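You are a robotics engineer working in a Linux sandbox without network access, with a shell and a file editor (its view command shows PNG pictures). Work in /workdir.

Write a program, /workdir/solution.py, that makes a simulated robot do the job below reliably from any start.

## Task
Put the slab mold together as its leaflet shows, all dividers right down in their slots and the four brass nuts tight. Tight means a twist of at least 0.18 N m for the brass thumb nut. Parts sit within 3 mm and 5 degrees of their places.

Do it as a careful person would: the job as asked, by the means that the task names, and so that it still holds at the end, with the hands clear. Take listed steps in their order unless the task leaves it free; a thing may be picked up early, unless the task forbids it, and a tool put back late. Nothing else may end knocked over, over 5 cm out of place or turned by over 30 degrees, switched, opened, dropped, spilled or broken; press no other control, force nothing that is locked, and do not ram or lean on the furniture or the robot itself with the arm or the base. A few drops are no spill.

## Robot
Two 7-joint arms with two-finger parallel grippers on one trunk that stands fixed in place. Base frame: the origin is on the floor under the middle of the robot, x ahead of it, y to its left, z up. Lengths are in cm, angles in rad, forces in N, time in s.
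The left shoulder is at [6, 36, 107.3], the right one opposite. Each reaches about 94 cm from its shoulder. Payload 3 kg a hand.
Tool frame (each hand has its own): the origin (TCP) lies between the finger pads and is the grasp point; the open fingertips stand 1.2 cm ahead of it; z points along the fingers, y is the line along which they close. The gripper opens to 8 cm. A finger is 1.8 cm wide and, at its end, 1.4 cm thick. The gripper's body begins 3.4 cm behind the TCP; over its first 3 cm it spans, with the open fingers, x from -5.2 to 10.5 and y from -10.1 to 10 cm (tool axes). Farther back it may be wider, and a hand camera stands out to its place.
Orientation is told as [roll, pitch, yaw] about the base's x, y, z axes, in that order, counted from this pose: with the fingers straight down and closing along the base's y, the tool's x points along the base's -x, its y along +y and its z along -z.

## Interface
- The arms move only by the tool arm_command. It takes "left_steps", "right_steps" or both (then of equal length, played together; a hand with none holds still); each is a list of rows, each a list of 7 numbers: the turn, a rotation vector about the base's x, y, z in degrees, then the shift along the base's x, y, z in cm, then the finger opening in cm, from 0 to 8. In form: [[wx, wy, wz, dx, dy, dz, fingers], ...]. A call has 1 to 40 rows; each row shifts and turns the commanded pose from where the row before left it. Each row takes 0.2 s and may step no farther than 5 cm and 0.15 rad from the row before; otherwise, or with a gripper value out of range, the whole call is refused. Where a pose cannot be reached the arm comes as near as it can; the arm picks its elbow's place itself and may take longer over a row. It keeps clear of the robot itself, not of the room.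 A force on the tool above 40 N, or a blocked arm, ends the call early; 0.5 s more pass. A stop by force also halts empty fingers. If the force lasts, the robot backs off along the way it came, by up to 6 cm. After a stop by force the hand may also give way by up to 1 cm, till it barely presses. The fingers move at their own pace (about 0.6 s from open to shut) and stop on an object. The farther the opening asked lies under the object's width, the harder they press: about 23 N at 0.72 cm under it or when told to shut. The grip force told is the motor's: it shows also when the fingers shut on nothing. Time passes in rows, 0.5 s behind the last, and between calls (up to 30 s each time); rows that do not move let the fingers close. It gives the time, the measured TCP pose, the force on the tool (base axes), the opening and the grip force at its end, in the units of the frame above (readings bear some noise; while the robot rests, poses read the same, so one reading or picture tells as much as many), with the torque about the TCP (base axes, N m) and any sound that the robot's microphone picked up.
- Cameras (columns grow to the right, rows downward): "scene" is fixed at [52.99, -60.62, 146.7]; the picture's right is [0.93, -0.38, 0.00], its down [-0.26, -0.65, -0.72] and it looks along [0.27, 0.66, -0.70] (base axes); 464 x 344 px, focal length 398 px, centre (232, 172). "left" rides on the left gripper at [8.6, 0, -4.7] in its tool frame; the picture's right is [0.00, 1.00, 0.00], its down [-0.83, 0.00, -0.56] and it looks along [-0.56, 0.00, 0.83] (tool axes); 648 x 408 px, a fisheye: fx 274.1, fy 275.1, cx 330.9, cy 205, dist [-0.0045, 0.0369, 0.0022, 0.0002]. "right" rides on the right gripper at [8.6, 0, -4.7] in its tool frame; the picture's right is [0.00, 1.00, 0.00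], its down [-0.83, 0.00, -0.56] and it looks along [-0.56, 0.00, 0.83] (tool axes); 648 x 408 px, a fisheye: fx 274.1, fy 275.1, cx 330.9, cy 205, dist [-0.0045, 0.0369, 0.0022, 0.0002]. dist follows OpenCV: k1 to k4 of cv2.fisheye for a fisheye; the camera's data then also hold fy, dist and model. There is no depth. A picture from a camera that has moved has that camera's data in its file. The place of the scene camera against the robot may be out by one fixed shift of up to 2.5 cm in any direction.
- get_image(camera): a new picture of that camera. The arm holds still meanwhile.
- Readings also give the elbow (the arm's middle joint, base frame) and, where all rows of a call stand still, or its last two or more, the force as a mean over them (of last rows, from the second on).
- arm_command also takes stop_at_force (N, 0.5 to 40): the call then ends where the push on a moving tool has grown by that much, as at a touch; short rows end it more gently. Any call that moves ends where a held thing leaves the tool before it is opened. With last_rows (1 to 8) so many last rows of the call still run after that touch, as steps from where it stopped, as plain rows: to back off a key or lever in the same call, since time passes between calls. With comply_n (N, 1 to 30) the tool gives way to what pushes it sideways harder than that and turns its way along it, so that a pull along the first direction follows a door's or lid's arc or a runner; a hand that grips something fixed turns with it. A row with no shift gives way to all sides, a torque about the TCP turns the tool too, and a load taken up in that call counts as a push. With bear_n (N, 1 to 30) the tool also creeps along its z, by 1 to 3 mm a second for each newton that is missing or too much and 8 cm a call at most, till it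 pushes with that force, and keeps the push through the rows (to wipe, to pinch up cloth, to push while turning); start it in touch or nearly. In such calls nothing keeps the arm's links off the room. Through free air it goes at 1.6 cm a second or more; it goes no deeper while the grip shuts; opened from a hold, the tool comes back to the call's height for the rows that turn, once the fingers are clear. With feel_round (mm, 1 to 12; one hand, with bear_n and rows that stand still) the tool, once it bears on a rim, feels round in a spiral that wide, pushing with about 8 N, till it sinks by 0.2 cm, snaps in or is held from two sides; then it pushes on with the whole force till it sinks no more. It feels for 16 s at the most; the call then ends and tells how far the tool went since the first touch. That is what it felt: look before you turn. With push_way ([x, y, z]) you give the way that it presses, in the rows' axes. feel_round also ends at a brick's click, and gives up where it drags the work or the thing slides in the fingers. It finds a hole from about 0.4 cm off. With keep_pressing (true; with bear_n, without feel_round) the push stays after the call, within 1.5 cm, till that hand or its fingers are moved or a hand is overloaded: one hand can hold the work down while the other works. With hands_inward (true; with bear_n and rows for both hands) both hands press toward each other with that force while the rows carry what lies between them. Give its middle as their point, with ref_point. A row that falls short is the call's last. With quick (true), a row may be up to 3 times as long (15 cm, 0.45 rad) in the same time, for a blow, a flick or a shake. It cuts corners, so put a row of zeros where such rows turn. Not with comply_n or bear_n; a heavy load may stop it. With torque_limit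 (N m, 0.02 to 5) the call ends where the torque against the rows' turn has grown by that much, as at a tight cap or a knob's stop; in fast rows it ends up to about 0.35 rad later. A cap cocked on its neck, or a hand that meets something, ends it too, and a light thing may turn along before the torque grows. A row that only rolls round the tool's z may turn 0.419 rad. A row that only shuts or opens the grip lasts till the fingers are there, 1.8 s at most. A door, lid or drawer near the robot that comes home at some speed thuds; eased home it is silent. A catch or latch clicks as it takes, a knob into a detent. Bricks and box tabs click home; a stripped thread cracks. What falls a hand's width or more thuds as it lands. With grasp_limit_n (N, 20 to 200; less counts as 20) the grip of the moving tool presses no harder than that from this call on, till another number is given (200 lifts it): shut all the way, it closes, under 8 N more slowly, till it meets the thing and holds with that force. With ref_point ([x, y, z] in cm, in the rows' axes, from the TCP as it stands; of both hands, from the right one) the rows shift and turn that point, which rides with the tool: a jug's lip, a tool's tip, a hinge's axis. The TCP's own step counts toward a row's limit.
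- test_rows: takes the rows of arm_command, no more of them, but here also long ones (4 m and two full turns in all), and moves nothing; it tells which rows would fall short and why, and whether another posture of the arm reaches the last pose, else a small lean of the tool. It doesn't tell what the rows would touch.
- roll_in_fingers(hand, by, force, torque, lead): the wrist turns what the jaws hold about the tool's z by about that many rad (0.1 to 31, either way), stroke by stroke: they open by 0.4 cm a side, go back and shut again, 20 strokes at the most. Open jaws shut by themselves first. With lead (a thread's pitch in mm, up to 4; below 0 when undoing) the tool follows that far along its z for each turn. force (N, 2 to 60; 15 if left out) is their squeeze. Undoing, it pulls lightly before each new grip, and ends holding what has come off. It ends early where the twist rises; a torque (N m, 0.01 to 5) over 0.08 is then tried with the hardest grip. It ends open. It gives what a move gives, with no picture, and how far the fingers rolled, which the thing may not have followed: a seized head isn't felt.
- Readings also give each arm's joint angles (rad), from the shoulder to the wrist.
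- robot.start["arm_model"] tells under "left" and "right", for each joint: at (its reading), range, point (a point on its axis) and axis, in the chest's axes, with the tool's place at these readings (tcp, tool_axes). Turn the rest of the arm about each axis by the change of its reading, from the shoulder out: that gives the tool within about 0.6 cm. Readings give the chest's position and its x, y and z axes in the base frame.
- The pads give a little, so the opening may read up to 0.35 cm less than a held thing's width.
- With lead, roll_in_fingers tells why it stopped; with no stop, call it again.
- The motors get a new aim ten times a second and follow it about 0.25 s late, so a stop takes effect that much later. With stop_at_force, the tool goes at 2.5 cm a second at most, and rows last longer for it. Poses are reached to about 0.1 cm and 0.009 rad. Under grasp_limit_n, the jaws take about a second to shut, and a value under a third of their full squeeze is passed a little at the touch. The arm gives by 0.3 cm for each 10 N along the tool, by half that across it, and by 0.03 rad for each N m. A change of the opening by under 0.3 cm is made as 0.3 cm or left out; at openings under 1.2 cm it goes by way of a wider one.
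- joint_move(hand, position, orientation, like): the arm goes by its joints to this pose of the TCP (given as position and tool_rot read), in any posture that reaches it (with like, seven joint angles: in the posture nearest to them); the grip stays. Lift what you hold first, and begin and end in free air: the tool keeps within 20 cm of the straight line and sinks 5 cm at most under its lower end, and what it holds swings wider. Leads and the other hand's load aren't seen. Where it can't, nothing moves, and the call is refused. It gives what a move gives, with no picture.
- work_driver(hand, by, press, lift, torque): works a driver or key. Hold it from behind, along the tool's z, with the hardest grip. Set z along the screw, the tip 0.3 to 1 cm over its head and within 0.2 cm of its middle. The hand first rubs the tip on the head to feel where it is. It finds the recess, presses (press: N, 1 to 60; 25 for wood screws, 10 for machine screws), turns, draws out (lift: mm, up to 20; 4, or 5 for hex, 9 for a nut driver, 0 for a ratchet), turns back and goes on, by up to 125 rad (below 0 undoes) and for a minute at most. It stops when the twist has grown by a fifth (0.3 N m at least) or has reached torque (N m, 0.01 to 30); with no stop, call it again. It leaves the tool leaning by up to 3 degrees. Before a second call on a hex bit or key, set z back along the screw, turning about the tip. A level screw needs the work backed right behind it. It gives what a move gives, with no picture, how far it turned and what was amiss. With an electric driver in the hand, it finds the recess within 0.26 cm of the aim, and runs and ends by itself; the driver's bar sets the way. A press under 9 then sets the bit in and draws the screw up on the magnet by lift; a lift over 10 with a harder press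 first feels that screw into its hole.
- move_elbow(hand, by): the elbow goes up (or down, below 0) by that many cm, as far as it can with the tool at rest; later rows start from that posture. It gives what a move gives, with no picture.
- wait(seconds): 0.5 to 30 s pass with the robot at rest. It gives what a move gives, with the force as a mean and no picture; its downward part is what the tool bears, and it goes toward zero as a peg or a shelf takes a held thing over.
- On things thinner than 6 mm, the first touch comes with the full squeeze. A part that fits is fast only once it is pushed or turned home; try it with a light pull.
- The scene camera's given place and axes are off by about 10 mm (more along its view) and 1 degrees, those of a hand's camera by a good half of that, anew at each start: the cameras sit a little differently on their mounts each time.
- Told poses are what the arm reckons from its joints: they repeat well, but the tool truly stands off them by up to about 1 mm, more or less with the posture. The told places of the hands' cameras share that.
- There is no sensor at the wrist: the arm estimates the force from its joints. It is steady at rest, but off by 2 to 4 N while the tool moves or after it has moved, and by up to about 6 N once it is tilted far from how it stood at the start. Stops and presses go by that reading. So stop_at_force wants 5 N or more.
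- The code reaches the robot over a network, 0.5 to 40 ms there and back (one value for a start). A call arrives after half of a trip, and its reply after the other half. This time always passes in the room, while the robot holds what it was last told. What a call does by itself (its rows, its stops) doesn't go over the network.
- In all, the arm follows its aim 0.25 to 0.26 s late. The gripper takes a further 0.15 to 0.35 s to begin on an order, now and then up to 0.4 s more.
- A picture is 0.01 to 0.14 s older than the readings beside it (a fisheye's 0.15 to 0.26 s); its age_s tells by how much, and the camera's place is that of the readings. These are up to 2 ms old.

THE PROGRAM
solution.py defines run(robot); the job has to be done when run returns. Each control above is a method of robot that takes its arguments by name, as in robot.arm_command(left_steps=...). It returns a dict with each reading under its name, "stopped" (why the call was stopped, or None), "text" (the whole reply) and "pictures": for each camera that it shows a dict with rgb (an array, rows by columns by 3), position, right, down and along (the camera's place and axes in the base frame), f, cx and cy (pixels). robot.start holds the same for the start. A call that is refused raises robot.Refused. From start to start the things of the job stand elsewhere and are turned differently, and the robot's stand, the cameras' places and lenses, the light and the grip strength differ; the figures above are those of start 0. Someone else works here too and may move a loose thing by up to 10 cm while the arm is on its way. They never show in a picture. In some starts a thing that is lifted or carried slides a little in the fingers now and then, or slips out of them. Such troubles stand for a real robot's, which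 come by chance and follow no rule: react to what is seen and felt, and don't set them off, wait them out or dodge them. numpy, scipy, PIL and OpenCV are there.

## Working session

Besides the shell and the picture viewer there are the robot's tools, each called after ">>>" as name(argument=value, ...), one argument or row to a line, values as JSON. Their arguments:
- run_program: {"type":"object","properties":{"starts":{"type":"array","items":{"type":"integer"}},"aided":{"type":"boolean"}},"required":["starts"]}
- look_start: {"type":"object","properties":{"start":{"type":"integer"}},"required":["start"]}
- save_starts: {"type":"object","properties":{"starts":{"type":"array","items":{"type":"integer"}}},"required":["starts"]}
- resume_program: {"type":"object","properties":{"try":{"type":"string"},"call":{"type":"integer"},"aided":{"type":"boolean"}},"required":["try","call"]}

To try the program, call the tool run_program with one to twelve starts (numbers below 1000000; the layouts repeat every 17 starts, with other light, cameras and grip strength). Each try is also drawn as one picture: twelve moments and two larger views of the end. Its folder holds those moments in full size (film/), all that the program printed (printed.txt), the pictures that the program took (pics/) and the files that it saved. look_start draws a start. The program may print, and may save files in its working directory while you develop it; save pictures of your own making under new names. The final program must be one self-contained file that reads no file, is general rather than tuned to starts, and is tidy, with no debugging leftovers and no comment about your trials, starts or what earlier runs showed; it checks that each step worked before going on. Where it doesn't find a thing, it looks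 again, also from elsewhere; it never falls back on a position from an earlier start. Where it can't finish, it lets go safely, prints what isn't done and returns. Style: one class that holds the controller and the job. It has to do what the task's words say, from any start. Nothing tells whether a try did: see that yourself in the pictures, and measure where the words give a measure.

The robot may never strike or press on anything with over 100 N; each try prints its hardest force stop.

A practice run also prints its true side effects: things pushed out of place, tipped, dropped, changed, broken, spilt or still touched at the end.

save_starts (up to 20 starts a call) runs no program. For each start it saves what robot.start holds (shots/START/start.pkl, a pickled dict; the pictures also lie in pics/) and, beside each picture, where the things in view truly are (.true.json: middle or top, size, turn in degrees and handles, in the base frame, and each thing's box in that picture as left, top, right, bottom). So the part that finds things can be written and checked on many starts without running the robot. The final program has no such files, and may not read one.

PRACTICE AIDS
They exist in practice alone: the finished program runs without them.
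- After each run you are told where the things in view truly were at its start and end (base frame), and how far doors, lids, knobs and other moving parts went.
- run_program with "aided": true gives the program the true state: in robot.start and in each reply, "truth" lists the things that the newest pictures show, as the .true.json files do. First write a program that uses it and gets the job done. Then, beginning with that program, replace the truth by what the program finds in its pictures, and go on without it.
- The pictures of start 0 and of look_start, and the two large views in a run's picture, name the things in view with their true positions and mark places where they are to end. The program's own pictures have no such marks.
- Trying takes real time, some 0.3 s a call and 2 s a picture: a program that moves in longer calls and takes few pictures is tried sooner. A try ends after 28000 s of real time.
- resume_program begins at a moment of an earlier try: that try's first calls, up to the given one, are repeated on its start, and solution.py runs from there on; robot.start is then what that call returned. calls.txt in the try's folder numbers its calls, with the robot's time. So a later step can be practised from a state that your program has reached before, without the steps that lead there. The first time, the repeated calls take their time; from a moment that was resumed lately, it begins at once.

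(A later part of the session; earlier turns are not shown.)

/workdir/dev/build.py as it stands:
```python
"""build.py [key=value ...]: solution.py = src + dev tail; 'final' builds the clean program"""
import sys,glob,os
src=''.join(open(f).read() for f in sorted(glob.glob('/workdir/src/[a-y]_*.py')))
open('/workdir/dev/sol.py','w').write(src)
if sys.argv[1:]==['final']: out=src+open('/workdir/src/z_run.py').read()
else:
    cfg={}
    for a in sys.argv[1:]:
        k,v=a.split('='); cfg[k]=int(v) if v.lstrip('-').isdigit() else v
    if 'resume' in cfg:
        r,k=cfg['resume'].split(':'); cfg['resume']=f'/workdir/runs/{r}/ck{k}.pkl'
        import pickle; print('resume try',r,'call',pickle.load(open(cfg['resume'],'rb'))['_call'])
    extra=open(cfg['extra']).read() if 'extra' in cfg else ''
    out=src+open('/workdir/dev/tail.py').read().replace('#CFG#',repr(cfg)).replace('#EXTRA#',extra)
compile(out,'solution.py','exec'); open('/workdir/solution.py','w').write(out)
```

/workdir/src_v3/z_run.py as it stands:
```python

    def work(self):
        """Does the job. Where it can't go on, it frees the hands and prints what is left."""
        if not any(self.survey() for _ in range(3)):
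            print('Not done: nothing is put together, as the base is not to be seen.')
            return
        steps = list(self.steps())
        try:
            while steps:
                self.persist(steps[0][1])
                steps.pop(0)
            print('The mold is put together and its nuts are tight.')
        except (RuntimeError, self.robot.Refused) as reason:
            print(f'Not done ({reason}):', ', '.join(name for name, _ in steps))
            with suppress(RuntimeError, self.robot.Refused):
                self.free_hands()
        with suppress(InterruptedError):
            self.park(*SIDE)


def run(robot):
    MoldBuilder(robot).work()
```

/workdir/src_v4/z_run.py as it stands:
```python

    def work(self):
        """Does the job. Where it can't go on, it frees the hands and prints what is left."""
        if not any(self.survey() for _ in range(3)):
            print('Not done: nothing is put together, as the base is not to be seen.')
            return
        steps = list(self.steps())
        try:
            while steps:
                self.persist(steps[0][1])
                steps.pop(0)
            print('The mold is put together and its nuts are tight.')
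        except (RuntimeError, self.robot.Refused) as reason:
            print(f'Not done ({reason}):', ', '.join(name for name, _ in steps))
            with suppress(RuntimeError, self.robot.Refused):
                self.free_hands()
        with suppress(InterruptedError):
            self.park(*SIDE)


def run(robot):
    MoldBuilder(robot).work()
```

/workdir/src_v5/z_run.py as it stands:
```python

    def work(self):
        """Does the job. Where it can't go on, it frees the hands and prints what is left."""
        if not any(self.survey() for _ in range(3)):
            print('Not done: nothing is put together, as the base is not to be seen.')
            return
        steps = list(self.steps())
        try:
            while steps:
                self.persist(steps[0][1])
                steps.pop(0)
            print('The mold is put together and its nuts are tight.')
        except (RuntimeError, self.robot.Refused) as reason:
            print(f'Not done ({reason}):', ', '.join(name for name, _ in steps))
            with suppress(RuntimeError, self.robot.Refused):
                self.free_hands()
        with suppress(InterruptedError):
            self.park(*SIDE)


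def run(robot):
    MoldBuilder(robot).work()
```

```bash
cd /workdir && rm -rf src_v6 && cp -r src src_v6 && python dev/build.py real=6600 && df -h /workdir | tail -1 && du -sh runs
```

```text
/dev/vda        252G   14G   68G  17% /
12G	runs
```

>>> run_program(
  starts=[75,76,77,78,79,80,81,82,83,84,85,86],
)

```text
start 75: the program ran to its end; ended at 2341 s after 1065 calls; force stops 0; side effects: none; picture: runs/024_start75/film.png
truly, at the start (base frame, cm): long mold wall middle [81.9, 22.9, 76.0], turned 1.0 degrees; short mold wall middle [63.0, -10.8, 76.0], turned -106.0 degrees; long divider middle [83.3, -10.8, 77.5], turned 0.0 degrees; long mold wall middle [79.3, 27.0, 76.0], turned -1.0 degrees; short mold wall middle [64.6, 12.4, 76.0], turned -62.0 degrees; long divider middle [83.3, -14.1, 77.5], turned 0.0 degrees; cross divider middle [83.3, -17.4, 77.5], turned 0.0 degrees; cross divider middle [83.3, -20.7, 77.5], turned 0.0 degrees; cross divider middle [83.3, -24.0, 77.5], turned 0.0 degrees; cross divider middle [83.3, -27.3, 77.5], turned 0.0 degrees; brass thumb nut middle [62.2, 35.4, 74.7], turned -113.0 degrees; brass thumb nut middle [76.1, 38.3, 74.7], turned 97.0 degrees; brass thumb nut middle [86.2, 32.7, 74.7], turned -50.0 degrees; brass thumb nut middle [86.3, 39.7, 74.7], turned -177.0 degrees; purple soap wedge middle [65.1, 45.8, 76.2], turned -179.0 degrees; purple soap wedge middle [64.7, 53.3, 76.2], turned 3.0 degrees
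truly, at the end (base frame, cm): long mold wall middle [86.9, 6.7, 78.2], turned -90.0 degrees; short mold wall middle [80.0, 16.3, 78.2], turned 0.0 degrees; long divider middle [82.0, 6.7, 79.1], turned 90.0 degrees; long mold wall middle [73.0, 6.8, 78.2], turned 90.0 degrees; short mold wall middle [79.9, -2.8, 78.2], turned 180.0 degrees; long divider middle [77.9, 6.8, 79.1], turned 90.0 degrees; cross divider middle [80.0, 12.2, 79.1], turned 0.0 degrees; cross divider middle [79.9, 8.6, 79.1], turned 0.0 degrees; cross divider middle [79.9, 4.9, 79.1], turned 0.0 degrees; cross divider middle [79.9, 1.3, 79.1], turned 0.0 degrees; brass thumb nut middle [73.2, 18.0, 80.9], turned -163.0 degrees; brass thumb nut middle [73.0, -4.4, 80.9], turned 49.0 degrees; brass thumb nut middle [87.0, 17.9, 80.9], turned -100.0 degrees; brass thumb nut middle [86.8, -4.5, 80.9], turned 126.0 degrees; purple soap wedge middle [65.1, 45.8, 76.2], turned -179.0 degrees; purple soap wedge middle [64.7, 53.3, 76.2], turned 3.0 degrees
ALL DONE real 3295

start 76: the program ran to its end; ended at 2161 s after 1055 calls; force stops 0; side effects: none; picture: runs/024_start76/film.png
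truly, at the start (base frame, cm): long mold wall middle [87.5, 25.7, 76.0], turned 1.0 degrees; short mold wall middle [67.3, -6.0, 76.0], turned 103.0 degrees; long divider middle [82.3, -9.3, 77.5], turned -1.0 degrees; long mold wall middle [81.0, 30.8, 76.0], turned 2.0 degrees; short mold wall middle [64.5, 14.4, 76.0], turned -135.0 degrees; long divider middle [82.3, -12.6, 77.5], turned -1.0 degrees; cross divider middle [82.2, -15.9, 77.5], turned -1.0 degrees; cross divider middle [82.2, -19.2, 77.5], turned -1.0 degrees; cross divider middle [82.1, -22.5, 77.5], turned -1.0 degrees; cross divider middle [82.1, -25.8, 77.5], turned -1.0 degrees; brass thumb nut middle [66.5, 39.1, 74.7], turned -163.0 degrees; brass thumb nut middle [63.0, 23.2, 74.7], turned 125.0 degrees; brass thumb nut middle [76.7, 39.5, 74.7], turned -11.0 degrees; brass thumb nut middle [90.9, 42.9, 74.7], turned -115.0 degrees; purple soap wedge middle [65.1, 45.8, 76.2], turned -179.0 degrees; red soap peony middle [73.9, 47.9, 76.1], turned 50.0 degrees
truly, at the end (base frame, cm): long mold wall middle [87.0, 7.0, 78.2], turned -89.0 degrees; short mold wall middle [80.2, -2.7, 78.2], turned -179.0 degrees; long divider middle [82.1, 7.0, 79.1], turned 91.0 degrees; long mold wall middle [73.1, 6.8, 78.2], turned 90.0 degrees; short mold wall middle [80.0, 16.6, 78.2], turned 1.0 degrees; long divider middle [78.0, 6.9, 79.1], turned 91.0 degrees; cross divider middle [80.0, 8.8, 79.1], turned 1.0 degrees; cross divider middle [80.0, 12.4, 79.1], turned 1.0 degrees; cross divider middle [80.1, 5.1, 79.1], turned 1.0 degrees; cross divider middle [80.1, 1.5, 79.1], turned 1.0 degrees; brass thumb nut middle [73.2, -4.3, 80.9], turned -171.0 degrees; brass thumb nut middle [73.0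, 18.1, 80.9], turned 110.0 degrees; brass thumb nut middle [86.8, 18.3, 80.9], turned -160.0 degrees; brass thumb nut middle [87.0, -4.1, 80.9], turned -169.0 degrees; divider holder middle [82.0, -18.2, 74.9], turned -90.0 degrees
ALL DONE real 3199

start 77: the program ran to its end; ended at 2955 s after 1612 calls; force stops 0; side effects: none; picture: runs/024_start77/film.png
truly, at the start (base frame, cm): long mold wall middle [79.1, 24.3, 76.0], turned 1.0 degrees; short mold wall middle [90.8, -21.3, 76.0], turned 84.0 degrees; long divider middle [75.5, -13.1, 77.5], turned 6.0 degrees; long mold wall middle [82.3, 29.0, 76.0], turned 5.0 degrees; short mold wall middle [66.0, 13.1, 76.0], turned 78.0 degrees; long divider middle [75.8, -16.3, 77.5], turned 6.0 degrees; cross divider middle [76.1, -19.6, 77.5], turned 6.0 degrees; cross divider middle [76.4, -22.9, 77.5], turned 6.0 degrees; cross divider middle [76.8, -26.2, 77.5], turned 6.0 degrees; cross divider middle [77.1, -29.5, 77.5], turned 6.0 degrees; brass thumb nut middle [65.6, 33.3, 74.7], turned -170.0 degrees; brass thumb nut middle [73.7, 34.4, 74.7], turned 154.0 degrees; brass thumb nut middle [81.4, 33.7, 74.7], turned -1.0 degrees; brass thumb nut middle [87.3, 40.3, 74.7], turned 75.0 degrees; divider holder middle [76.3, -21.3, 74.9], turned -84.0 degrees; purple soap wedge middle [65.1, 45.8, 76.2], turned -179.0 degrees
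truly, at the end (base frame, cm): long mold wall middle [73.1, 6.8, 78.2], turned 90.0 degrees; short mold wall middle [79.9, -2.9, 78.2], turned 180.0 degrees; long divider middle [77.9, 6.8, 79.1], turned 90.0 degrees; long mold wall middle [87.0, 6.7, 78.2], turned -90.0 degrees; short mold wall middle [80.0, 16.3, 78.2], turned 0.0 degrees; long divider middle [82.0, 6.8, 79.1], turned 90.0 degrees; cross divider middle [80.0, 8.6, 79.1], turned 0.0 degrees; cross divider middle [80.0, 12.2, 79.1], turned 0.0 degrees; cross divider middle [80.0, 4.9, 79.1], turned 0.0 degrees; cross divider middle [79.9, 1.3, 79.1], turned 0.0 degrees; brass thumb nut middle [73.0, -4.5, 80.9], turned 138.0 degrees; brass thumb nut middle [73.2, 17.9, 80.9], turned 105.0 degrees; brass thumb nut middle [87.0, 17.8, 80.9], turned 47.0 degrees; brass thumb nut middle [86.8, -4.6, 80.9], turned 21.0 degrees; flower drying board middle [77.2, 54.5, 74.9], turned -90.0 degrees; divider holder middle [76.3, -20.5, 74.9], turned -85.0 degrees
ALL DONE real 3954

start 78: the program ran to its end; ended at 2560 s after 1275 calls; force stops 0; side effects: none; picture: runs/024_start78/film.png
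truly, at the start (base frame, cm): long mold wall middle [84.0, 23.7, 76.0], turned -3.0 degrees; short mold wall middle [64.2, -5.2, 76.0], turned 34.0 degrees; long divider middle [74.6, -12.6, 77.5], turned 2.0 degrees; long mold wall middle [93.1, 38.8, 76.0], turned 63.0 degrees; short mold wall middle [63.7, 12.7, 76.0], turned -56.0 degrees; long divider middle [74.7, -15.9, 77.5], turned 2.0 degrees; cross divider middle [74.9, -19.2, 77.5], turned 2.0 degrees; cross divider middle [75.0, -22.5, 77.5], turned 2.0 degrees; cross divider middle [75.1, -25.8, 77.5], turned 2.0 degrees; cross divider middle [75.3, -29.1, 77.5], turned 2.0 degrees; brass thumb nut middle [62.9, 25.9, 74.7], turned 163.0 degrees; brass thumb nut middle [72.2, 35.8, 74.7], turned 37.0 degrees; brass thumb nut middle [76.4, 28.5, 74.7], turned -159.0 degrees; brass thumb nut middle [78.7, 34.4, 74.7], turned 9.0 degrees; purple soap wedge middle [65.1, 45.8, 76.2], turned -179.0 degrees; divider holder middle [74.9, -20.9, 74.9], turned -88.0 degrees
truly, at the end (base frame, cm): long mold wall middle [73.1, 6.9, 78.2], turned 90.0 degrees; short mold wall middle [80.0, -2.8, 78.2], turned 180.0 degrees; long divider middle [82.1, 6.8, 79.1], turned 90.0 degrees; long mold wall middle [87.1, 6.8, 78.2], turned -90.0 degrees; short mold wall middle [80.2, 16.4, 78.2], turned 0.0 degrees; long divider middle [78.0, 6.9, 79.1], turned 90.0 degrees; cross divider middle [80.1, 8.7, 79.1], turned 0.0 degrees; cross divider middle [80.2, 12.4, 79.1], turned 180.0 degrees; cross divider middle [80.1, 5.0, 79.1], turned 0.0 degrees; cross divider middle [80.1, 1.4, 79.1], turned 0.0 degrees; brass thumb nut middle [73.2, 18.0, 80.9], turned 149.0 degrees; brass thumb nut middle [86.9, -4.5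, 80.9], turned 180.0 degrees; brass thumb nut middle [73.1, -4.4, 80.9], turned 144.0 degrees; brass thumb nut middle [87.0, 17.9, 80.9], turned -48.0 degrees; purple soap wedge middle [65.1, 45.8, 76.2], turned -179.0 degrees; purple soap wedge middle [64.7, 53.3, 76.2], turned 3.0 degrees
ALL DONE real 3394

start 79: the program ran to its end; ended at 2259 s after 1097 calls; force stops 0; side effects: none; picture: runs/024_start79/film.png
truly, at the start (base frame, cm): long mold wall middle [80.6, 25.0, 76.0], turned -9.0 degrees; short mold wall middle [66.3, -14.2, 76.0], turned 77.0 degrees; long divider middle [82.2, -11.9, 77.5], turned 13.0 degrees; long mold wall middle [79.2, 30.9, 76.0], turned -2.0 degrees; short mold wall middle [63.9, 18.8, 76.0], turned -84.0 degrees; long divider middle [83.0, -15.1, 77.5], turned 13.0 degrees; cross divider middle [83.7, -18.4, 77.5], turned 13.0 degrees; cross divider middle [84.4, -21.6, 77.5], turned 13.0 degrees; cross divider middle [85.2, -24.8, 77.5], turned 13.0 degrees; cross divider middle [85.9, -28.0, 77.5], turned 13.0 degrees; brass thumb nut middle [70.6, 36.3, 74.7], turned -2.0 degrees; brass thumb nut middle [75.3, 36.3, 74.7], turned -164.0 degrees; brass thumb nut middle [80.5, 36.8, 74.7], turned 86.0 degrees; brass thumb nut middle [92.3, 38.4, 74.7], turned 110.0 degrees; purple soap wedge middle [64.7, 68.3, 76.2], turned -2.0 degrees; purple soap wedge middle [65.1, 60.8, 76.2], turned 178.0 degrees
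truly, at the end (base frame, cm): long mold wall middle [87.0, 6.8, 78.2], turned -90.0 degrees; short mold wall middle [79.9, -2.8, 78.2], turned 180.0 degrees; long divider middle [82.0, 6.8, 79.1], turned 90.0 degrees; long mold wall middle [73.1, 6.8, 78.2], turned 90.0 degrees; short mold wall middle [80.1, 16.4, 78.2], turned 0.0 degrees; long divider middle [77.9, 6.8, 79.1], turned 90.0 degrees; cross divider middle [80.0, 12.3, 79.1], turned 0.0 degrees; cross divider middle [80.0, 8.7, 79.1], turned 0.0 degrees; cross divider middle [80.0, 5.0, 79.1], turned 0.0 degrees; cross divider middle [80.0, 1.3, 79.1], turned 0.0 degrees; brass thumb nut middle [86.9, 17.9, 80.9], turned -10.0 degrees; brass thumb nut middle [73.1, -4.4, 80.9], turned 144.0 degrees; brass thumb nut middle [73.1, 18.0, 80.9], turned 23.0 degrees; brass thumb nut middle [86.9, -4.5, 80.9], turned 49.0 degrees; purple soap wedge middle [65.1, 45.8, 76.2], turned -179.0 degrees; flower drying board middle [77.2, 54.5, 74.9], turned -90.0 degrees
ALL DONE real 3263

start 80: the program ran to its end; ended at 2905 s after 1357 calls; force stops 0; side effects: none; picture: runs/024_start80/film.png
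truly, at the start (base frame, cm): long mold wall middle [76.9, 25.5, 76.0], turned -2.0 degrees; short mold wall middle [58.2, 16.4, 76.0], turned -89.0 degrees; long divider middle [70.5, -11.2, 77.5], turned 0.0 degrees; long mold wall middle [81.0, 30.3, 76.0], turned 0.0 degrees; short mold wall middle [64.1, 8.8, 76.0], turned -62.0 degrees; long divider middle [70.5, -14.5, 77.5], turned 0.0 degrees; cross divider middle [70.5, -17.8, 77.5], turned 0.0 degrees; cross divider middle [70.5, -21.1, 77.5], turned 0.0 degrees; cross divider middle [70.6, -24.4, 77.5], turned 0.0 degrees; cross divider middle [70.6, -27.7, 77.5], turned 0.0 degrees; brass thumb nut middle [65.4, 35.0, 74.7], turned -111.0 degrees; brass thumb nut middle [82.1, 41.0, 74.7], turned -25.0 degrees; brass thumb nut middle [77.2, 34.9, 74.7], turned -25.0 degrees; brass thumb nut middle [92.6, 37.3, 74.7], turned 74.0 degrees; divider holder middle [70.5, -19.4, 74.9], turned -90.0 degrees; purple soap wedge middle [64.7, 68.3, 76.2], turned -2.0 degrees
truly, at the end (base frame, cm): long mold wall middle [87.1, 6.8, 78.2], turned -90.0 degrees; short mold wall middle [80.1, -2.8, 78.2], turned -180.0 degrees; long divider middle [78.1, 6.8, 79.1], turned 90.0 degrees; long mold wall middle [73.2, 6.8, 78.2], turned 90.0 degrees; short mold wall middle [80.2, 16.4, 78.2], turned 0.0 degrees; long divider middle [82.2, 6.8, 79.1], turned 90.0 degrees; cross divider middle [80.1, 4.9, 79.1], turned 0.0 degrees; cross divider middle [80.2, 8.6, 79.1], turned 0.0 degrees; cross divider middle [80.2, 12.3, 79.1], turned 0.0 degrees; cross divider middle [80.1, 1.3, 79.1], turned 0.0 degrees; brass thumb nut middle [73.2, -4.5, 80.9], turned -161.0 degrees; brass thumb nut middle [87.0, 17.9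, 80.9], turned -43.0 degrees; brass thumb nut middle [73.2, 17.9, 80.9], turned -76.0 degrees; brass thumb nut middle [87.0, -4.5, 80.9], turned -156.0 degrees; purple soap wedge middle [65.1, 45.8, 76.2], turned -179.0 degrees; purple soap wedge middle [64.7, 53.3, 76.2], turned 3.0 degrees
ALL DONE real 4045

start 81: the program ran to its end; ended at 2453 s after 1027 calls; force stops 0; side effects: none; picture: runs/024_start81/film.png
truly, at the start (base frame, cm): long mold wall middle [72.6, 25.5, 76.0], turned -173.0 degrees; short mold wall middle [63.6, -15.9, 76.0], turned -73.0 degrees; long divider middle [81.3, -11.8, 77.5], turned 12.0 degrees; long mold wall middle [85.6, 31.7, 76.0], turned 3.0 degrees; short mold wall middle [63.5, 17.1, 76.0], turned 149.0 degrees; long divider middle [82.0, -15.0, 77.5], turned 12.0 degrees; cross divider middle [82.7, -18.3, 77.5], turned 12.0 degrees; cross divider middle [83.4, -21.5, 77.5], turned 12.0 degrees; cross divider middle [84.2, -24.7, 77.5], turned 12.0 degrees; cross divider middle [84.9, -27.9, 77.5], turned 12.0 degrees; brass thumb nut middle [64.7, 32.3, 74.7], turned 127.0 degrees; brass thumb nut middle [64.5, 38.9, 74.7], turned -25.0 degrees; brass thumb nut middle [81.8, 38.1, 74.7], turned -93.0 degrees; brass thumb nut middle [91.8, 38.1, 74.7], turned -27.0 degrees; purple soap wedge middle [65.1, 45.8, 76.2], turned -179.0 degrees; divider holder middle [83.1, -19.9, 74.9], turned -78.0 degrees
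truly, at the end (base frame, cm): long mold wall middle [86.9, 6.7, 78.2], turned -90.0 degrees; short mold wall middle [80.0, -2.9, 78.2], turned 180.0 degrees; long divider middle [77.9, 6.8, 79.1], turned 90.0 degrees; long mold wall middle [73.0, 6.8, 78.2], turned 90.0 degrees; short mold wall middle [80.0, 16.4, 78.2], turned 0.0 degrees; long divider middle [82.0, 6.8, 79.1], turned 90.0 degrees; cross divider middle [80.0, 12.3, 79.1], turned 0.0 degrees; cross divider middle [80.0, 8.6, 79.1], turned 0.0 degrees; cross divider middle [80.0, 1.3, 79.1], turned 0.0 degrees; cross divider middle [80.0, 4.9, 79.1], turned 0.0 degrees; brass thumb nut middle [73.1, -4.5, 80.9], turned 72.0 degrees; brass thumb nut middle [86.9, 17.9, 80.9], turned -28.0 degrees; brass thumb nut middle [73.1, 17.9, 80.9], turned -162.0 degrees; brass thumb nut middle [86.9, -4.5, 80.9], turned -84.0 degrees; purple soap wedge middle [65.1, 45.8, 76.2], turned -179.0 degrees; purple soap wedge middle [64.7, 53.3, 76.2], turned 3.0 degrees
ALL DONE real 3551

start 82: the program ran to its end; ended at 2910 s after 1441 calls; force stops 0; side effects: none; picture: runs/024_start82/film.png
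truly, at the start (base frame, cm): long mold wall middle [78.3, 25.3, 76.0], turned 1.0 degrees; short mold wall middle [65.5, -20.4, 76.0], turned 110.0 degrees; long divider middle [83.3, -11.3, 77.5], turned 4.0 degrees; long mold wall middle [82.5, 29.3, 76.0], turned -1.0 degrees; short mold wall middle [63.3, 13.3, 76.0], turned 145.0 degrees; long divider middle [83.6, -14.6, 77.5], turned 4.0 degrees; cross divider middle [83.8, -17.9, 77.5], turned 4.0 degrees; cross divider middle [84.1, -21.2, 77.5], turned 4.0 degrees; cross divider middle [84.3, -24.5, 77.5], turned 4.0 degrees; cross divider middle [84.6, -27.8, 77.5], turned 4.0 degrees; brass thumb nut middle [65.0, 36.6, 74.7], turned 86.0 degrees; brass thumb nut middle [71.1, 35.1, 74.7], turned 44.0 degrees; brass thumb nut middle [79.3, 35.4, 74.7], turned -21.0 degrees; brass thumb nut middle [91.2, 36.0, 74.7], turned 175.0 degrees; purple soap wedge middle [65.1, 45.8, 76.2], turned -179.0 degrees; purple soap wedge middle [64.7, 53.3, 76.2], turned 3.0 degrees
truly, at the end (base frame, cm): long mold wall middle [73.2, 6.8, 78.2], turned 89.0 degrees; short mold wall middle [80.1, -2.9, 78.2], turned 180.0 degrees; long divider middle [82.1, 6.7, 79.1], turned 90.0 degrees; long mold wall middle [87.1, 6.6, 78.2], turned -90.0 degrees; short mold wall middle [80.1, 16.3, 78.2], turned -1.0 degrees; long divider middle [78.0, 6.7, 79.1], turned 90.0 degrees; cross divider middle [80.1, 12.2, 79.1], turned -1.0 degrees; cross divider middle [80.1, 8.5, 79.1], turned -1.0 degrees; cross divider middle [80.1, 1.2, 79.1], turned -1.0 degrees; cross divider middle [80.1, 4.9, 79.1], turned -1.0 degrees; brass thumb nut middle [87.1, 17.8, 80.9], turned 48.0 degrees; brass thumb nut middle [73.1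, -4.5, 80.9], turned -18.0 degrees; brass thumb nut middle [73.3, 17.9, 80.9], turned -75.0 degrees; brass thumb nut middle [86.9, -4.6, 80.9], turned 146.0 degrees; purple soap wedge middle [65.1, 45.8, 76.2], turned -179.0 degrees; red soap peony middle [73.9, 47.9, 76.1], turned 50.0 degrees
ALL DONE real 3838

start 83: the program ran to its end; ended at 2468 s after 1164 calls; force stops 0; side effects: none; picture: runs/024_start83/film.png
truly, at the start (base frame, cm): long mold wall middle [81.7, 24.9, 76.0], turned -5.0 degrees; short mold wall middle [63.7, -3.8, 76.0], turned -101.0 degrees; long divider middle [80.0, -13.2, 77.5], turned -3.0 degrees; long mold wall middle [77.3, 31.5, 76.0], turned 4.0 degrees; short mold wall middle [64.6, 12.6, 76.0], turned -124.0 degrees; long divider middle [79.9, -16.5, 77.5], turned -3.0 degrees; cross divider middle [79.7, -19.8, 77.5], turned -3.0 degrees; cross divider middle [79.5, -23.1, 77.5], turned -3.0 degrees; cross divider middle [79.4, -26.4, 77.5], turned -3.0 degrees; cross divider middle [79.2, -29.7, 77.5], turned -3.0 degrees; brass thumb nut middle [64.4, 37.8, 74.7], turned -128.0 degrees; brass thumb nut middle [64.0, 25.0, 74.7], turned 115.0 degrees; brass thumb nut middle [78.1, 40.9, 74.7], turned 67.0 degrees; brass thumb nut middle [88.5, 39.3, 74.7], turned 112.0 degrees; purple soap wedge middle [65.1, 45.8, 76.2], turned -179.0 degrees; purple soap wedge middle [64.7, 53.3, 76.2], turned 3.0 degrees
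truly, at the end (base frame, cm): long mold wall middle [73.1, 6.9, 78.2], turned 90.0 degrees; short mold wall middle [79.9, -2.8, 78.2], turned 180.0 degrees; long divider middle [82.0, 6.8, 79.1], turned 89.0 degrees; long mold wall middle [87.0, 6.8, 78.2], turned -90.0 degrees; short mold wall middle [80.1, 16.4, 78.2], turned 0.0 degrees; long divider middle [77.9, 6.9, 79.1], turned 89.0 degrees; cross divider middle [80.0, 12.3, 79.1], turned 0.0 degrees; cross divider middle [80.0, 8.7, 79.1], turned 0.0 degrees; cross divider middle [80.0, 5.0, 79.1], turned 0.0 degrees; cross divider middle [79.9, 1.3, 79.1], turned 0.0 degrees; brass thumb nut middle [73.1, -4.4, 80.9], turned 175.0 degrees; brass thumb nut middle [73.2, 18.0, 80.9], turned 104.0 degrees; brass thumb nut middle [87.0, 18.0, 80.9], turned -128.0 degrees; brass thumb nut middle [86.9, -4.4, 80.9], turned 52.0 degrees; purple soap wedge middle [65.1, 45.8, 76.2], turned -179.0 degrees; purple soap wedge middle [64.7, 53.3, 76.2], turned 3.0 degrees
ALL DONE real 3447

start 84: the program ran to its end; ended at 2351 s after 1395 calls; force stops 0; side effects: none; picture: runs/024_start84/film.png
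truly, at the start (base frame, cm): long mold wall middle [80.8, 24.6, 76.0], turned 10.0 degrees; short mold wall middle [65.4, -12.4, 76.0], turned 102.0 degrees; long divider middle [79.7, -11.8, 77.5], turned 4.0 degrees; long mold wall middle [81.0, 30.3, 76.0], turned 0.0 degrees; short mold wall middle [62.6, 4.6, 76.0], turned 97.0 degrees; long divider middle [79.9, -15.1, 77.5], turned 4.0 degrees; cross divider middle [80.2, -18.4, 77.5], turned 4.0 degrees; cross divider middle [80.4, -21.7, 77.5], turned 4.0 degrees; cross divider middle [80.7, -25.0, 77.5], turned 4.0 degrees; cross divider middle [80.9, -28.3, 77.5], turned 4.0 degrees; brass thumb nut middle [62.1, 24.0, 74.7], turned -145.0 degrees; brass thumb nut middle [73.8, 38.2, 74.7], turned -82.0 degrees; brass thumb nut middle [83.8, 41.1, 74.7], turned 67.0 degrees; brass thumb nut middle [78.8, 35.2, 74.7], turned -12.0 degrees; purple soap wedge middle [65.1, 45.8, 76.2], turned -179.0 degrees; divider holder middle [80.3, -20.1, 74.9], turned -86.0 degrees
truly, at the end (base frame, cm): long mold wall middle [59.5, 6.8, 78.2], turned 90.0 degrees; short mold wall middle [64.5, 6.9, 78.2], turned 90.0 degrees; long divider middle [79.7, -11.8, 77.5], turned 4.0 degrees; long mold wall middle [73.9, 25.9, 74.9], turned -22.0 degrees; short mold wall middle [63.8, -14.2, 76.0], turned 90.0 degrees; long divider middle [79.9, -15.1, 77.5], turned 4.0 degrees; cross divider middle [80.2, -18.4, 77.5], turned 4.0 degrees; cross divider middle [80.4, -21.7, 77.5], turned 4.0 degrees; cross divider middle [80.7, -25.0, 77.5], turned 4.0 degrees; cross divider middle [80.9, -28.3, 77.5], turned 4.0 degrees; brass thumb nut middle [74.6, 39.3, 74.7], turned -67.0 degrees; brass thumb nut middle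 [83.8, 41.1, 74.7], turned 67.0 degrees; brass thumb nut middle [78.8, 35.2, 74.7], turned -12.0 degrees; slab mold base middle [66.5, 6.8, 77.7], turned -90.0 degrees; purple soap wedge middle [65.1, 45.8, 76.2], turned -179.0 degrees; red soap peony middle [73.9, 47.9, 76.1], turned 50.0 degrees
long wall 2 RuntimeError('a long wall is out of reach') real 2586

start 85: the program ran to its end; ended at 3052 s after 1389 calls; force stops 0; side effects: none; picture: runs/024_start85/film.png
truly, at the start (base frame, cm): long mold wall middle [83.0, 24.2, 76.0], turned 3.0 degrees; short mold wall middle [63.7, -2.0, 76.0], turned 125.0 degrees; long divider middle [71.7, -11.4, 77.5], turned -3.0 degrees; long mold wall middle [81.7, 28.8, 76.0], turned -2.0 degrees; short mold wall middle [63.9, 18.7, 76.0], turned -67.0 degrees; long divider middle [71.5, -14.7, 77.5], turned -3.0 degrees; cross divider middle [71.3, -18.0, 77.5], turned -3.0 degrees; cross divider middle [71.1, -21.3, 77.5], turned -3.0 degrees; cross divider middle [70.9, -24.5, 77.5], turned -3.0 degrees; cross divider middle [70.7, -27.8, 77.5], turned -3.0 degrees; brass thumb nut middle [72.1, 40.1, 74.7], turned 162.0 degrees; brass thumb nut middle [65.7, 29.4, 74.7], turned 2.0 degrees; brass thumb nut middle [77.1, 35.8, 74.7], turned -150.0 degrees; brass thumb nut middle [85.8, 33.9, 74.7], turned 105.0 degrees; divider holder middle [71.2, -19.6, 74.9], turned -93.0 degrees; purple soap wedge middle [65.1, 45.8, 76.2], turned -179.0 degrees
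truly, at the end (base frame, cm): long mold wall middle [86.9, 6.6, 78.2], turned -90.0 degrees; short mold wall middle [80.0, -2.9, 78.2], turned 180.0 degrees; long divider middle [82.1, 6.7, 79.1], turned 90.0 degrees; long mold wall middle [73.0, 6.8, 78.2], turned 90.0 degrees; short mold wall middle [80.1, 16.3, 78.2], turned -1.0 degrees; long divider middle [78.0, 6.7, 79.1], turned 90.0 degrees; cross divider middle [80.0, 4.9, 79.1], turned 0.0 degrees; cross divider middle [80.1, 12.2, 79.1], turned -1.0 degrees; cross divider middle [80.1, 8.5, 79.1], turned -1.0 degrees; cross divider middle [80.0, 1.2, 79.1], turned 0.0 degrees; brass thumb nut middle [87.0, 17.9, 80.9], turned -29.0 degrees; brass thumb nut middle [73.2, 18.0, 80.9], turned -15.0 degrees; brass thumb nut middle [73.0, -4.4, 80.9], turned 155.0 degrees; brass thumb nut middle [86.8, -4.5, 80.9], turned -73.0 degrees; purple soap wedge middle [65.1, 45.8, 76.2], turned -179.0 degrees; purple soap wedge middle [64.7, 53.3, 76.2], turned 3.0 degrees
ALL DONE real 4165

start 86: the program ran to its end; ended at 6435 s after 3553 calls; force stops 0; side effects: slab nut0 on the floor; picture: runs/024_start86/film.png
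truly, at the start (base frame, cm): long mold wall middle [82.5, 34.9, 76.0], turned 6.0 degrees; short mold wall middle [68.3, 9.8, 76.0], turned -82.0 degrees; long divider middle [73.3, -2.0, 77.5], turned -5.0 degrees; long mold wall middle [81.0, 40.3, 76.0], turned 0.0 degrees; short mold wall middle [64.3, 23.2, 76.0], turned 129.0 degrees; long divider middle [73.1, -5.3, 77.5], turned -5.0 degrees; cross divider middle [72.8, -8.6, 77.5], turned -5.0 degrees; cross divider middle [72.5, -11.9, 77.5], turned -5.0 degrees; cross divider middle [72.2, -15.2, 77.5], turned -5.0 degrees; cross divider middle [72.0, -18.5, 77.5], turned -5.0 degrees; brass thumb nut middle [61.4, 43.0, 74.7], turned -162.0 degrees; brass thumb nut middle [67.6, 46.6, 74.7], turned 176.0 degrees; brass thumb nut middle [76.3, 46.7, 74.7], turned 12.0 degrees; brass thumb nut middle [88.0, 50.7, 74.7], turned 25.0 degrees; divider holder middle [72.7, -10.2, 74.9], turned -95.0 degrees
truly, at the end (base frame, cm): long mold wall middle [77.9, 17.0, 78.2], turned -89.0 degrees; short mold wall middle [70.9, 26.5, 78.2], turned 1.0 degrees; long divider middle [68.9, 16.9, 79.1], turned -89.0 degrees; long mold wall middle [64.0, 16.8, 78.2], turned 91.0 degrees; short mold wall middle [71.1, 7.3, 78.2], turned -179.0 degrees; long divider middle [73.0, 17.0, 79.1], turned -89.0 degrees; cross divider middle [71.0, 11.4, 79.1], turned 1.0 degrees; cross divider middle [71.0, 15.1, 79.1], turned -179.0 degrees; cross divider middle [71.0, 18.8, 79.1], turned 1.0 degrees; cross divider middle [70.9, 22.4, 79.1], turned 1.0 degrees; brass thumb nut middle [63.9, 28.0, 80.9], turned 122.0 degrees; brass thumb nut middle [64.2, 5.6, 80.9], turned -40.0 degrees; brass thumb nut middle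 [77.7, 28.2, 80.9], turned 40.0 degrees; red soap peony middle [80.5, 64.5, 76.1], turned 120.0 degrees; red soap peony middle [73.9, 57.9, 76.1], turned 50.0 degrees; red soap peony middle [73.9, 64.5, 76.1], turned -20.0 degrees
nut 4 RuntimeError('a nut is not to be found') real 6512
```

```bash
cd /workdir && cat dev/lg3.sh dev/L.sh && for s in 84; do dev/lg3.sh 024_start$s | cut -c1-210 | head -90; done
```

```text
#!/bin/bash
# lg3.sh RUN_startS [from] [to]: mishaps only
awk -v f=${2:-0} -v t=${3:-999999} '$1>=f && $1<=t' /workdir/runs/$1/log.txt | grep "PRINT\|STRAY\|UNSEEN\|GHOST\|DRAG\|TURNED\|HANDOVER\|TIGHT False\|PRESS [a-z]* False\|INSERT [a-z]* False\|REGRIP\|REPLAN\|FAILED\|REFUSED\|force on\|DEVDROP\|set down\| end " | cut -d' ' -f1,3- | sed 's/PRINT Trying again: /! /' | cut -c1-${W:-130}
#!/bin/bash
# L.sh RUN_startS from to [width]
awk -v f=$2 -v t=$3 '$1>=f && $1<=t' /workdir/runs/$1/log.txt | grep -v "rolled\|found missing\|measure True base\|SEARCH done; missing \[\]$\|twist at the wrist\|it sank and" | cut -d' ' -f1,3- | sed 's/   */ /g; s/arm_command stopped//; s/; the commanded pose is now.*//' | cut -c1-${4:-125}
172 TURNED ROUND short 219.0
172 REPLAN
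189 set down short [78.16 7.04 76.21]
199 TURNED ROUND short 229.0
199 REPLAN
216 set down short [64.00 -14.00 73.97]
263 REGRIP
263 set down long [76.00 28.00 73.97]
276 ! a long wall slipped out of the fingers
361 STRAY True long [79.90 29.20] m0.83 c0.93 T [78.39 30.63 75.00] 
378 set down long [74.77 27.85 74.87]
403 set down long [82.00 16.00 74.87]
426 set down long [73.23 24.15 74.87]
449 set down long [73.41 29.41 74.87]
472 set down long [74.00 32.00 74.87]
495 ! a long wall slipped out of the fingers
583 STRAY True long [71.50 29.90] m0.92 c0.96 T [73.99 30.04 74.98] 
600 set down long [74.00 28.00 74.87]
621 set down long [78.00 20.00 74.87]
646 set down long [81.85 18.77 74.87]
669 set down long [82.00 14.00 74.87]
692 set down long [76.77 26.15 74.87]
715 set down long [77.85 26.77 74.87]
738 set down long [74.00 32.00 74.87]
744 ! the way to a free place is blocked
822 set down long [73.23 24.15 74.87]
845 set down long [78.00 18.00 74.87]
868 set down long [78.00 10.00 74.87]
885 ! a long wall is not where it was
969 STRAY True long [89.00 8.20] m0.95 c0.99 T [88.59 8.43 74.99] 
969 ! a long wall is out of reach
1029 ! a long wall is out of reach
1089 DRAG long left cost 44.9 at [88.82 16.91 77.08] lean -20 way [-7.49 12.00 -0.00]
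1182 STRAY True long [82.00 21.50] m0.92 c0.96 T [82.43 20.12 74.99] 
1197 set down long [79.41 23.41 74.87]
1220 set down long [76.77 26.15 74.87]
1245 set down long [70.59 28.59 74.87]
1268 set down long [74.00 32.00 74.87]
1293 set down long [73.41 31.41 74.87]
1316 set down long [82.00 14.00 74.87]
1341 set down long [78.15 15.23 74.87]
1364 set down long [74.00 28.00 74.87]
1389 set down long [74.77 27.85 74.87]
1395 FAILED Traceback (most recent call last):
1395 end long wall 2 RuntimeError('a long wall is out of reach') MB 366
```

```bash
cd /workdir && dev/lg3.sh 024_start86 | cut -c1-190 | head -120
```

```text
125 ! a long wall slipped out of the fingers
248 set down short [77.99 16.78 76.15]
271 set down short [81.99 16.78 76.14]
419 ! a short wall slipped out of the fingers
505 STRAY True short [72.20 17.30] m0.94 c1.00 B [72.24 16.74 76.86] 
522 set down short [69.41 36.59 74.54]
537 approach short left cost 14.2 open 4.9 off-5 lean-10 q1 HANDOVER at [71.86 41.86 75.40]
555 HANDOVER
977 ! a nut slipped out of the fingers
1065 STRAY False nut [96.00 65.60]
1091 STRAY False nut [68.00 -12.80]
1117 STRAY False nut [71.50 14.50]
1142 STRAY False nut [94.60 1.20]
1297 set down nut [80.00 44.00 73.94]
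1299 ! a nut slipped out of the fingers
1384 STRAY False nut [66.60 16.60]
1409 STRAY False nut [70.80 15.90]
1434 STRAY False nut [95.30 5.40]
1459 STRAY False nut [95.30 1.20]
1485 ! a nut slipped out of the fingers
1571 STRAY False nut [96.70 65.60]
1596 STRAY False nut [92.50 15.20]
1621 STRAY False nut [71.50 21.50]
1646 STRAY False nut [75.00 18.70]
1663 set down nut [77.32 38.00 75.48]
1756 STRAY False nut [96.70 65.60]
1781 STRAY True nut [77.80 37.60] m0.87 c0.96 T [77.74 37.46 75.28] 
1807 STRAY False nut [93.90 -2.30]
1832 STRAY False nut [93.90 -7.20]
1839 REPLAN
1858 set down nut [76.27 38.65 75.19]
1883 set down nut [75.78 38.22 74.51]
1973 STRAY False nut [70.80 18.00]
1998 STRAY False nut [66.60 16.60]
2023 STRAY False nut [66.60 11.00]
2048 STRAY False nut [98.80 65.60]
2117 ! a nut is not to be found
2201 STRAY False nut [96.00 65.60]
2226 STRAY False nut [70.10 19.40]
2251 STRAY False nut [75.00 11.70]
2277 STRAY False nut [68.00 -12.80]
2277 ! a nut is not to be found
2361 STRAY False nut [96.70 65.60]
2386 STRAY False nut [93.90 19.40]
2411 STRAY False nut [93.90 8.90]
2436 STRAY False nut [93.90 4.70]
2436 ! a nut is not to be found
2518 STRAY False nut [93.90 13.10]
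2543 STRAY False nut [70.80 15.90]
2568 STRAY False nut [98.10 65.60]
2593 STRAY False nut [96.70 27.80]
2593 ! a nut is not to be found
2678 STRAY False nut [94.60 64.90]
2703 STRAY False nut [92.50 18.00]
2728 STRAY False nut [70.80 22.20]
2753 STRAY False nut [97.40 27.80]
2753 ! a nut is not to be found
2838 STRAY False nut [96.00 65.60]
2864 STRAY False nut [93.90 -2.30]
2889 STRAY False nut [68.00 -12.80]
2915 STRAY False nut [70.80 19.40]
2915 ! a nut is not to be found
2997 STRAY False nut [70.80 15.20]
3022 STRAY False nut [65.20 18.00]
3047 STRAY False nut [98.10 65.60]
3072 STRAY False nut [103.70 26.40]
3072 ! a nut is not to be found
3157 STRAY False nut [96.00 65.60]
3182 STRAY False nut [70.10 21.50]
3207 STRAY False nut [93.90 15.90]
3233 STRAY False nut [68.00 -12.80]
3233 ! a nut is not to be found
3317 STRAY False nut [96.70 65.60]
3343 STRAY False nut [93.90 -3.70]
3369 STRAY False nut [73.60 22.20]
3395 STRAY False nut [68.00 -12.80]
3395 ! a nut is not to be found
3476 STRAY False nut [70.80 14.50]
3501 STRAY False nut [70.80 19.40]
3527 STRAY False nut [93.20 -5.80]
3553 STRAY False nut [98.80 65.60]
3553 ! a nut is not to be found
3553 FAILED Traceback (most recent call last):
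3553 end nut 4 RuntimeError('a nut is not to be found') MB 388
```

```bash
cd /workdir && dev/L.sh 024_start84 225 480 170 | head -90
```

```text
230 grip left 0.0 1.77 29.9 z 5.84
236 grip left 2.7 2.75 0.0 z 6.04
240 === STEP 2 long wall 2
246 approach long left cost 1.5 open 2.7 at [81.06 30.55 77.59]
252 measure True long[T] m0.84 n398 [81.03 30.55 74.07 0.10 -0.17 -0.11]
257 measure True long[T] m0.50 n194 [81.08 30.53 74.06 -0.19 -0.40 -0.16]
259 grip left 0.0 1.77 30.3 z 3.65
263 measure False long[left] m0.18 n139 [0.00 0.00 0.00 0.00 0.00 0.00]
263 REGRIP
263 set down long [76.00 28.00 73.97]
269 grip left 2.7 2.75 0.0 z 3.64
272 measure True long[T] m0.52 n195 [76.13 28.02 74.04 -0.18 -0.33 -45.35]
274 grip left 0.0 1.77 30.4 z 3.62
276 STOP  in row 4 (left hand): the held thing left the tool
276 PRINT Trying again: a long wall slipped out of the fingers
277 grip left 2.7 2.69 0.0 z 10.25
361 STRAY True long [79.90 29.20] m0.83 c0.93 T [78.39 30.63 75.00] 
361 approach long left cost 26.8 open 4.9 off2 slant-1 q3 at [79.72 29.34 75.41]
367 measure True long[T] m0.93 n529 [76.99 29.20 74.98 -84.76 34.48 -34.48]
372 measure True long[T] m0.77 n349 [77.00 29.18 74.95 -84.93 34.19 -34.77]
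374 grip left 0.0 3.98 30.0 z 1.52
378 measure True long[left] m0.70 n312 [-0.04 0.08 -0.05 -0.28 -0.18 -0.06]
378 set down long [74.77 27.85 74.87]
384 grip left 5.1 5.07 0.1 z 1.51
384 approach long left cost 27.7 open 4.9 off6 lean-10 q3 at [68.82 28.14 75.43]
392 measure True long[T] m0.97 n679 [74.84 27.92 74.93 -23.22 -115.28 114.66]
397 measure True long[T] m0.79 n341 [74.89 27.94 75.03 -23.22 -115.07 115.01]
399 grip left 0.0 3.98 29.9 z 1.85
403 measure True long[left] m0.84 n317 [-0.00 0.05 -0.02 0.07 -0.36 0.32]
403 set down long [82.00 16.00 74.87]
409 grip left 5.1 5.07 0.1 z 1.86
409 approach long left cost 31.5 open 4.9 off-2 q3 at [80.00 14.15 75.29]
415 measure True long[T] m0.95 n532 [81.97 16.11 75.00 -69.31 -69.31 68.92]
420 measure True long[T] m0.76 n372 [81.96 16.08 74.99 -69.70 -69.07 69.27]
422 grip left 0.0 3.98 29.9 z 1.78
426 measure True long[left] m0.75 n328 [-0.06 0.03 -0.03 -0.37 -0.40 0.27]
426 set down long [73.23 24.15 74.87]
432 grip left 5.1 5.07 0.1 z 1.68
432 approach long left cost 32.5 open 4.9 lean15 q3 at [73.93 26.03 75.48]
438 measure True long[T] m0.96 n700 [73.26 24.33 74.97 -88.33 17.50 -17.51]
443 measure True long[T] m0.86 n317 [73.25 24.29 75.02 -88.75 17.78 -17.23]
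445 grip left 0.0 3.98 29.6 z 1.97
449 measure True long[left] m0.87 n274 [0.02 0.05 0.01 -0.54 -0.23 -0.28]
449 set down long [73.41 29.41 74.87]
455 grip left 5.0 5.07 0.2 z 1.96
455 approach long left cost 32.4 open 4.9 q3 at [72.00 28.00 75.29]
461 measure True long[T] m0.97 n597 [73.44 29.45 74.95 -41.97 -100.79 100.70]
466 measure True long[T] m0.48 n355 [73.44 29.42 75.00 -42.37 -101.22 100.52]
468 grip left 0.0 3.98 30.2 z 1.80
472 measure True long[left] m0.57 n319 [-0.08 0.06 -0.02 -0.57 -0.08 0.23]
472 set down long [74.00 32.00 74.87]
478 grip left 5.1 5.07 0.0 z 1.82
478 approach long left cost 34.7 open 4.9 q3 at [74.00 30.00 75.29]
```

```bash
cd /workdir && dev/L.sh 024_start86 100 126 170; echo ...; dev/L.sh 024_start86 400 420 170;  echo ...; dev/L.sh 024_start86 940 980 170; echo ...; dev/L.sh 024_start86 1270 1300 170; echo ...; dev/L.sh 024_start86 1459 1486 170; cat runs/024_start86/calls.txt | sed -n 968,980p | cut -c1-250
```

```text
101 === STEP 0 long wall 1
110 approach long left cost 1.8 open 2.7 at [82.46 34.99 77.54]
116 measure True long[T] m0.91 n414 [82.41 34.95 73.97 -0.16 0.35 5.97]
121 measure True long[T] m0.74 n238 [82.49 34.95 74.10 -0.28 0.10 5.99]
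123 grip left 0.0 1.76 40.2 z 3.58
125 STOP  in row 7 (left hand): the held thing left the tool
125 TEXT heard: thud
125 PRINT Trying again: a long wall slipped out of the fingers
126 grip left 2.7 2.69 0.0 z 15.51
...
404 approach short left cost 1.6 open 2.1 at [69.34 16.84 79.70]
410 measure True short[B] m0.90 n283 [0.02 2.00 2.27 -0.05 -0.17 -0.30]
415 measure True short[B] m0.75 n276 [-0.07 2.00 2.25 -0.05 0.26 -0.23]
417 grip left 0.0 1.13 40.2 z 5.80
419 STOP  in row 6 (left hand): the held thing left the tool
419 PRINT Trying again: a short wall slipped out of the fingers
420 grip left 2.1 2.11 0.0 z 15.50
...
941 DIP None -7/0 -7/0 -7/0 -2/2 -6/0 -7/0 -5/0 -5/1 -9/1
942 lowered True [-0.01 0.07 0.21 -0.01 0.10 0.22] h -0.16 F [-2.8, -0.5, 5.0]
942 INSERT yellow True 0 [-0.01 0.07 0.01 -0.01 0.10 0.02]
943 grip left 1.5 1.4 0.0 z 7.03
947 PRESS yellow True 0.02 F [0.0, -1.4, 2.2]
951 measure True yellow[B] m0.62 n52 [5.58 -0.00 2.26 0.22 0.13 90.08]
951 === STEP 11 nut 1
959 approach nut left cost 2.0 open 3.4 at [61.26 43.11 75.59]
965 measure True nut[T] m0.96 n96 [61.42 42.98 73.85 0.18 0.05 1.44]
970 measure True nut[T] m0.73 n119 [61.52 42.98 73.96 0.26 0.02 -1.44]
972 grip left 0.0 2.46 40.1 z 1.53
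976 measure True nut[left] m0.74 n71 [0.02 0.07 -0.10 -0.00 0.02 0.01]
977 STOP  in row 3 (left hand): the held thing left the tool
977 TEXT heard: thud, thud
977 PRINT Trying again: a nut slipped out of the fingers
978 TEXT heard: thud
978 grip left 3.4 3.39 0.0 z 15.37
...
1275 TIGHT True
1279 measure True nut[B] m0.85 n85 [-11.38 6.79 6.01 0.36 -0.24 -135.01]
1280 === STEP 13 nut 3
1280 approach nut left cost 4.3 open 3.4 lean-25 at [87.93 50.79 75.82]
1286 measure True nut[T] m0.91 n108 [88.18 50.72 73.82 -0.01 0.05 0.92]
1291 measure True nut[T] m0.33 n50 [87.79 50.76 73.99 0.05 0.01 0.77]
1293 grip left 0.0 2.5 40.4 z 1.93
1297 measure True nut[left] m0.68 n36 [-0.03 0.09 -0.10 0.00 0.11 -0.00]
1297 set down nut [80.00 44.00 73.94]
1299 STOP  in row 3 (left hand): the held thing left the tool
1299 TEXT heard: thud
1299 PRINT Trying again: a nut slipped out of the fingers
1300 grip left 3.4 3.39 0.0 z 7.20
...
1459 STRAY False nut [95.30 1.20]
1459 SEARCH done; missing ['nut']
1467 approach nut left cost 2.0 open 3.4 at [80.17 43.95 75.57]
1473 measure True nut[T] m0.94 n100 [80.21 43.80 73.85 0.36 0.02 -1.98]
1478 measure True nut[T] m0.66 n112 [80.24 43.75 73.95 0.12 -0.00 -4.53]
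1480 grip left 0.0 2.5 40.5 z 1.63
1484 measure True nut[left] m0.68 n74 [-0.01 0.06 -0.03 0.01 0.03 0.00]
1485 STOP  in row 3 (left hand): the held thing left the tool
1485 TEXT heard: thud
1485 PRINT Trying again: a nut slipped out of the fingers
1486 grip left 3.4 3.39 0.1 z 15.44
968 1357.5 s arm_command
969 1358.6 s wait
970 1358.6 s get_image
971 1359.3 s arm_command
972 1361.7 s arm_command
973 1363.0 s arm_command
974 1365.3 s arm_command
975 1366.4 s wait
976 1366.4 s get_image
977 1367.5 s arm_command
978 1369.8 s arm_command
979 1370.5 s arm_command
980 1371.3 s arm_command
```

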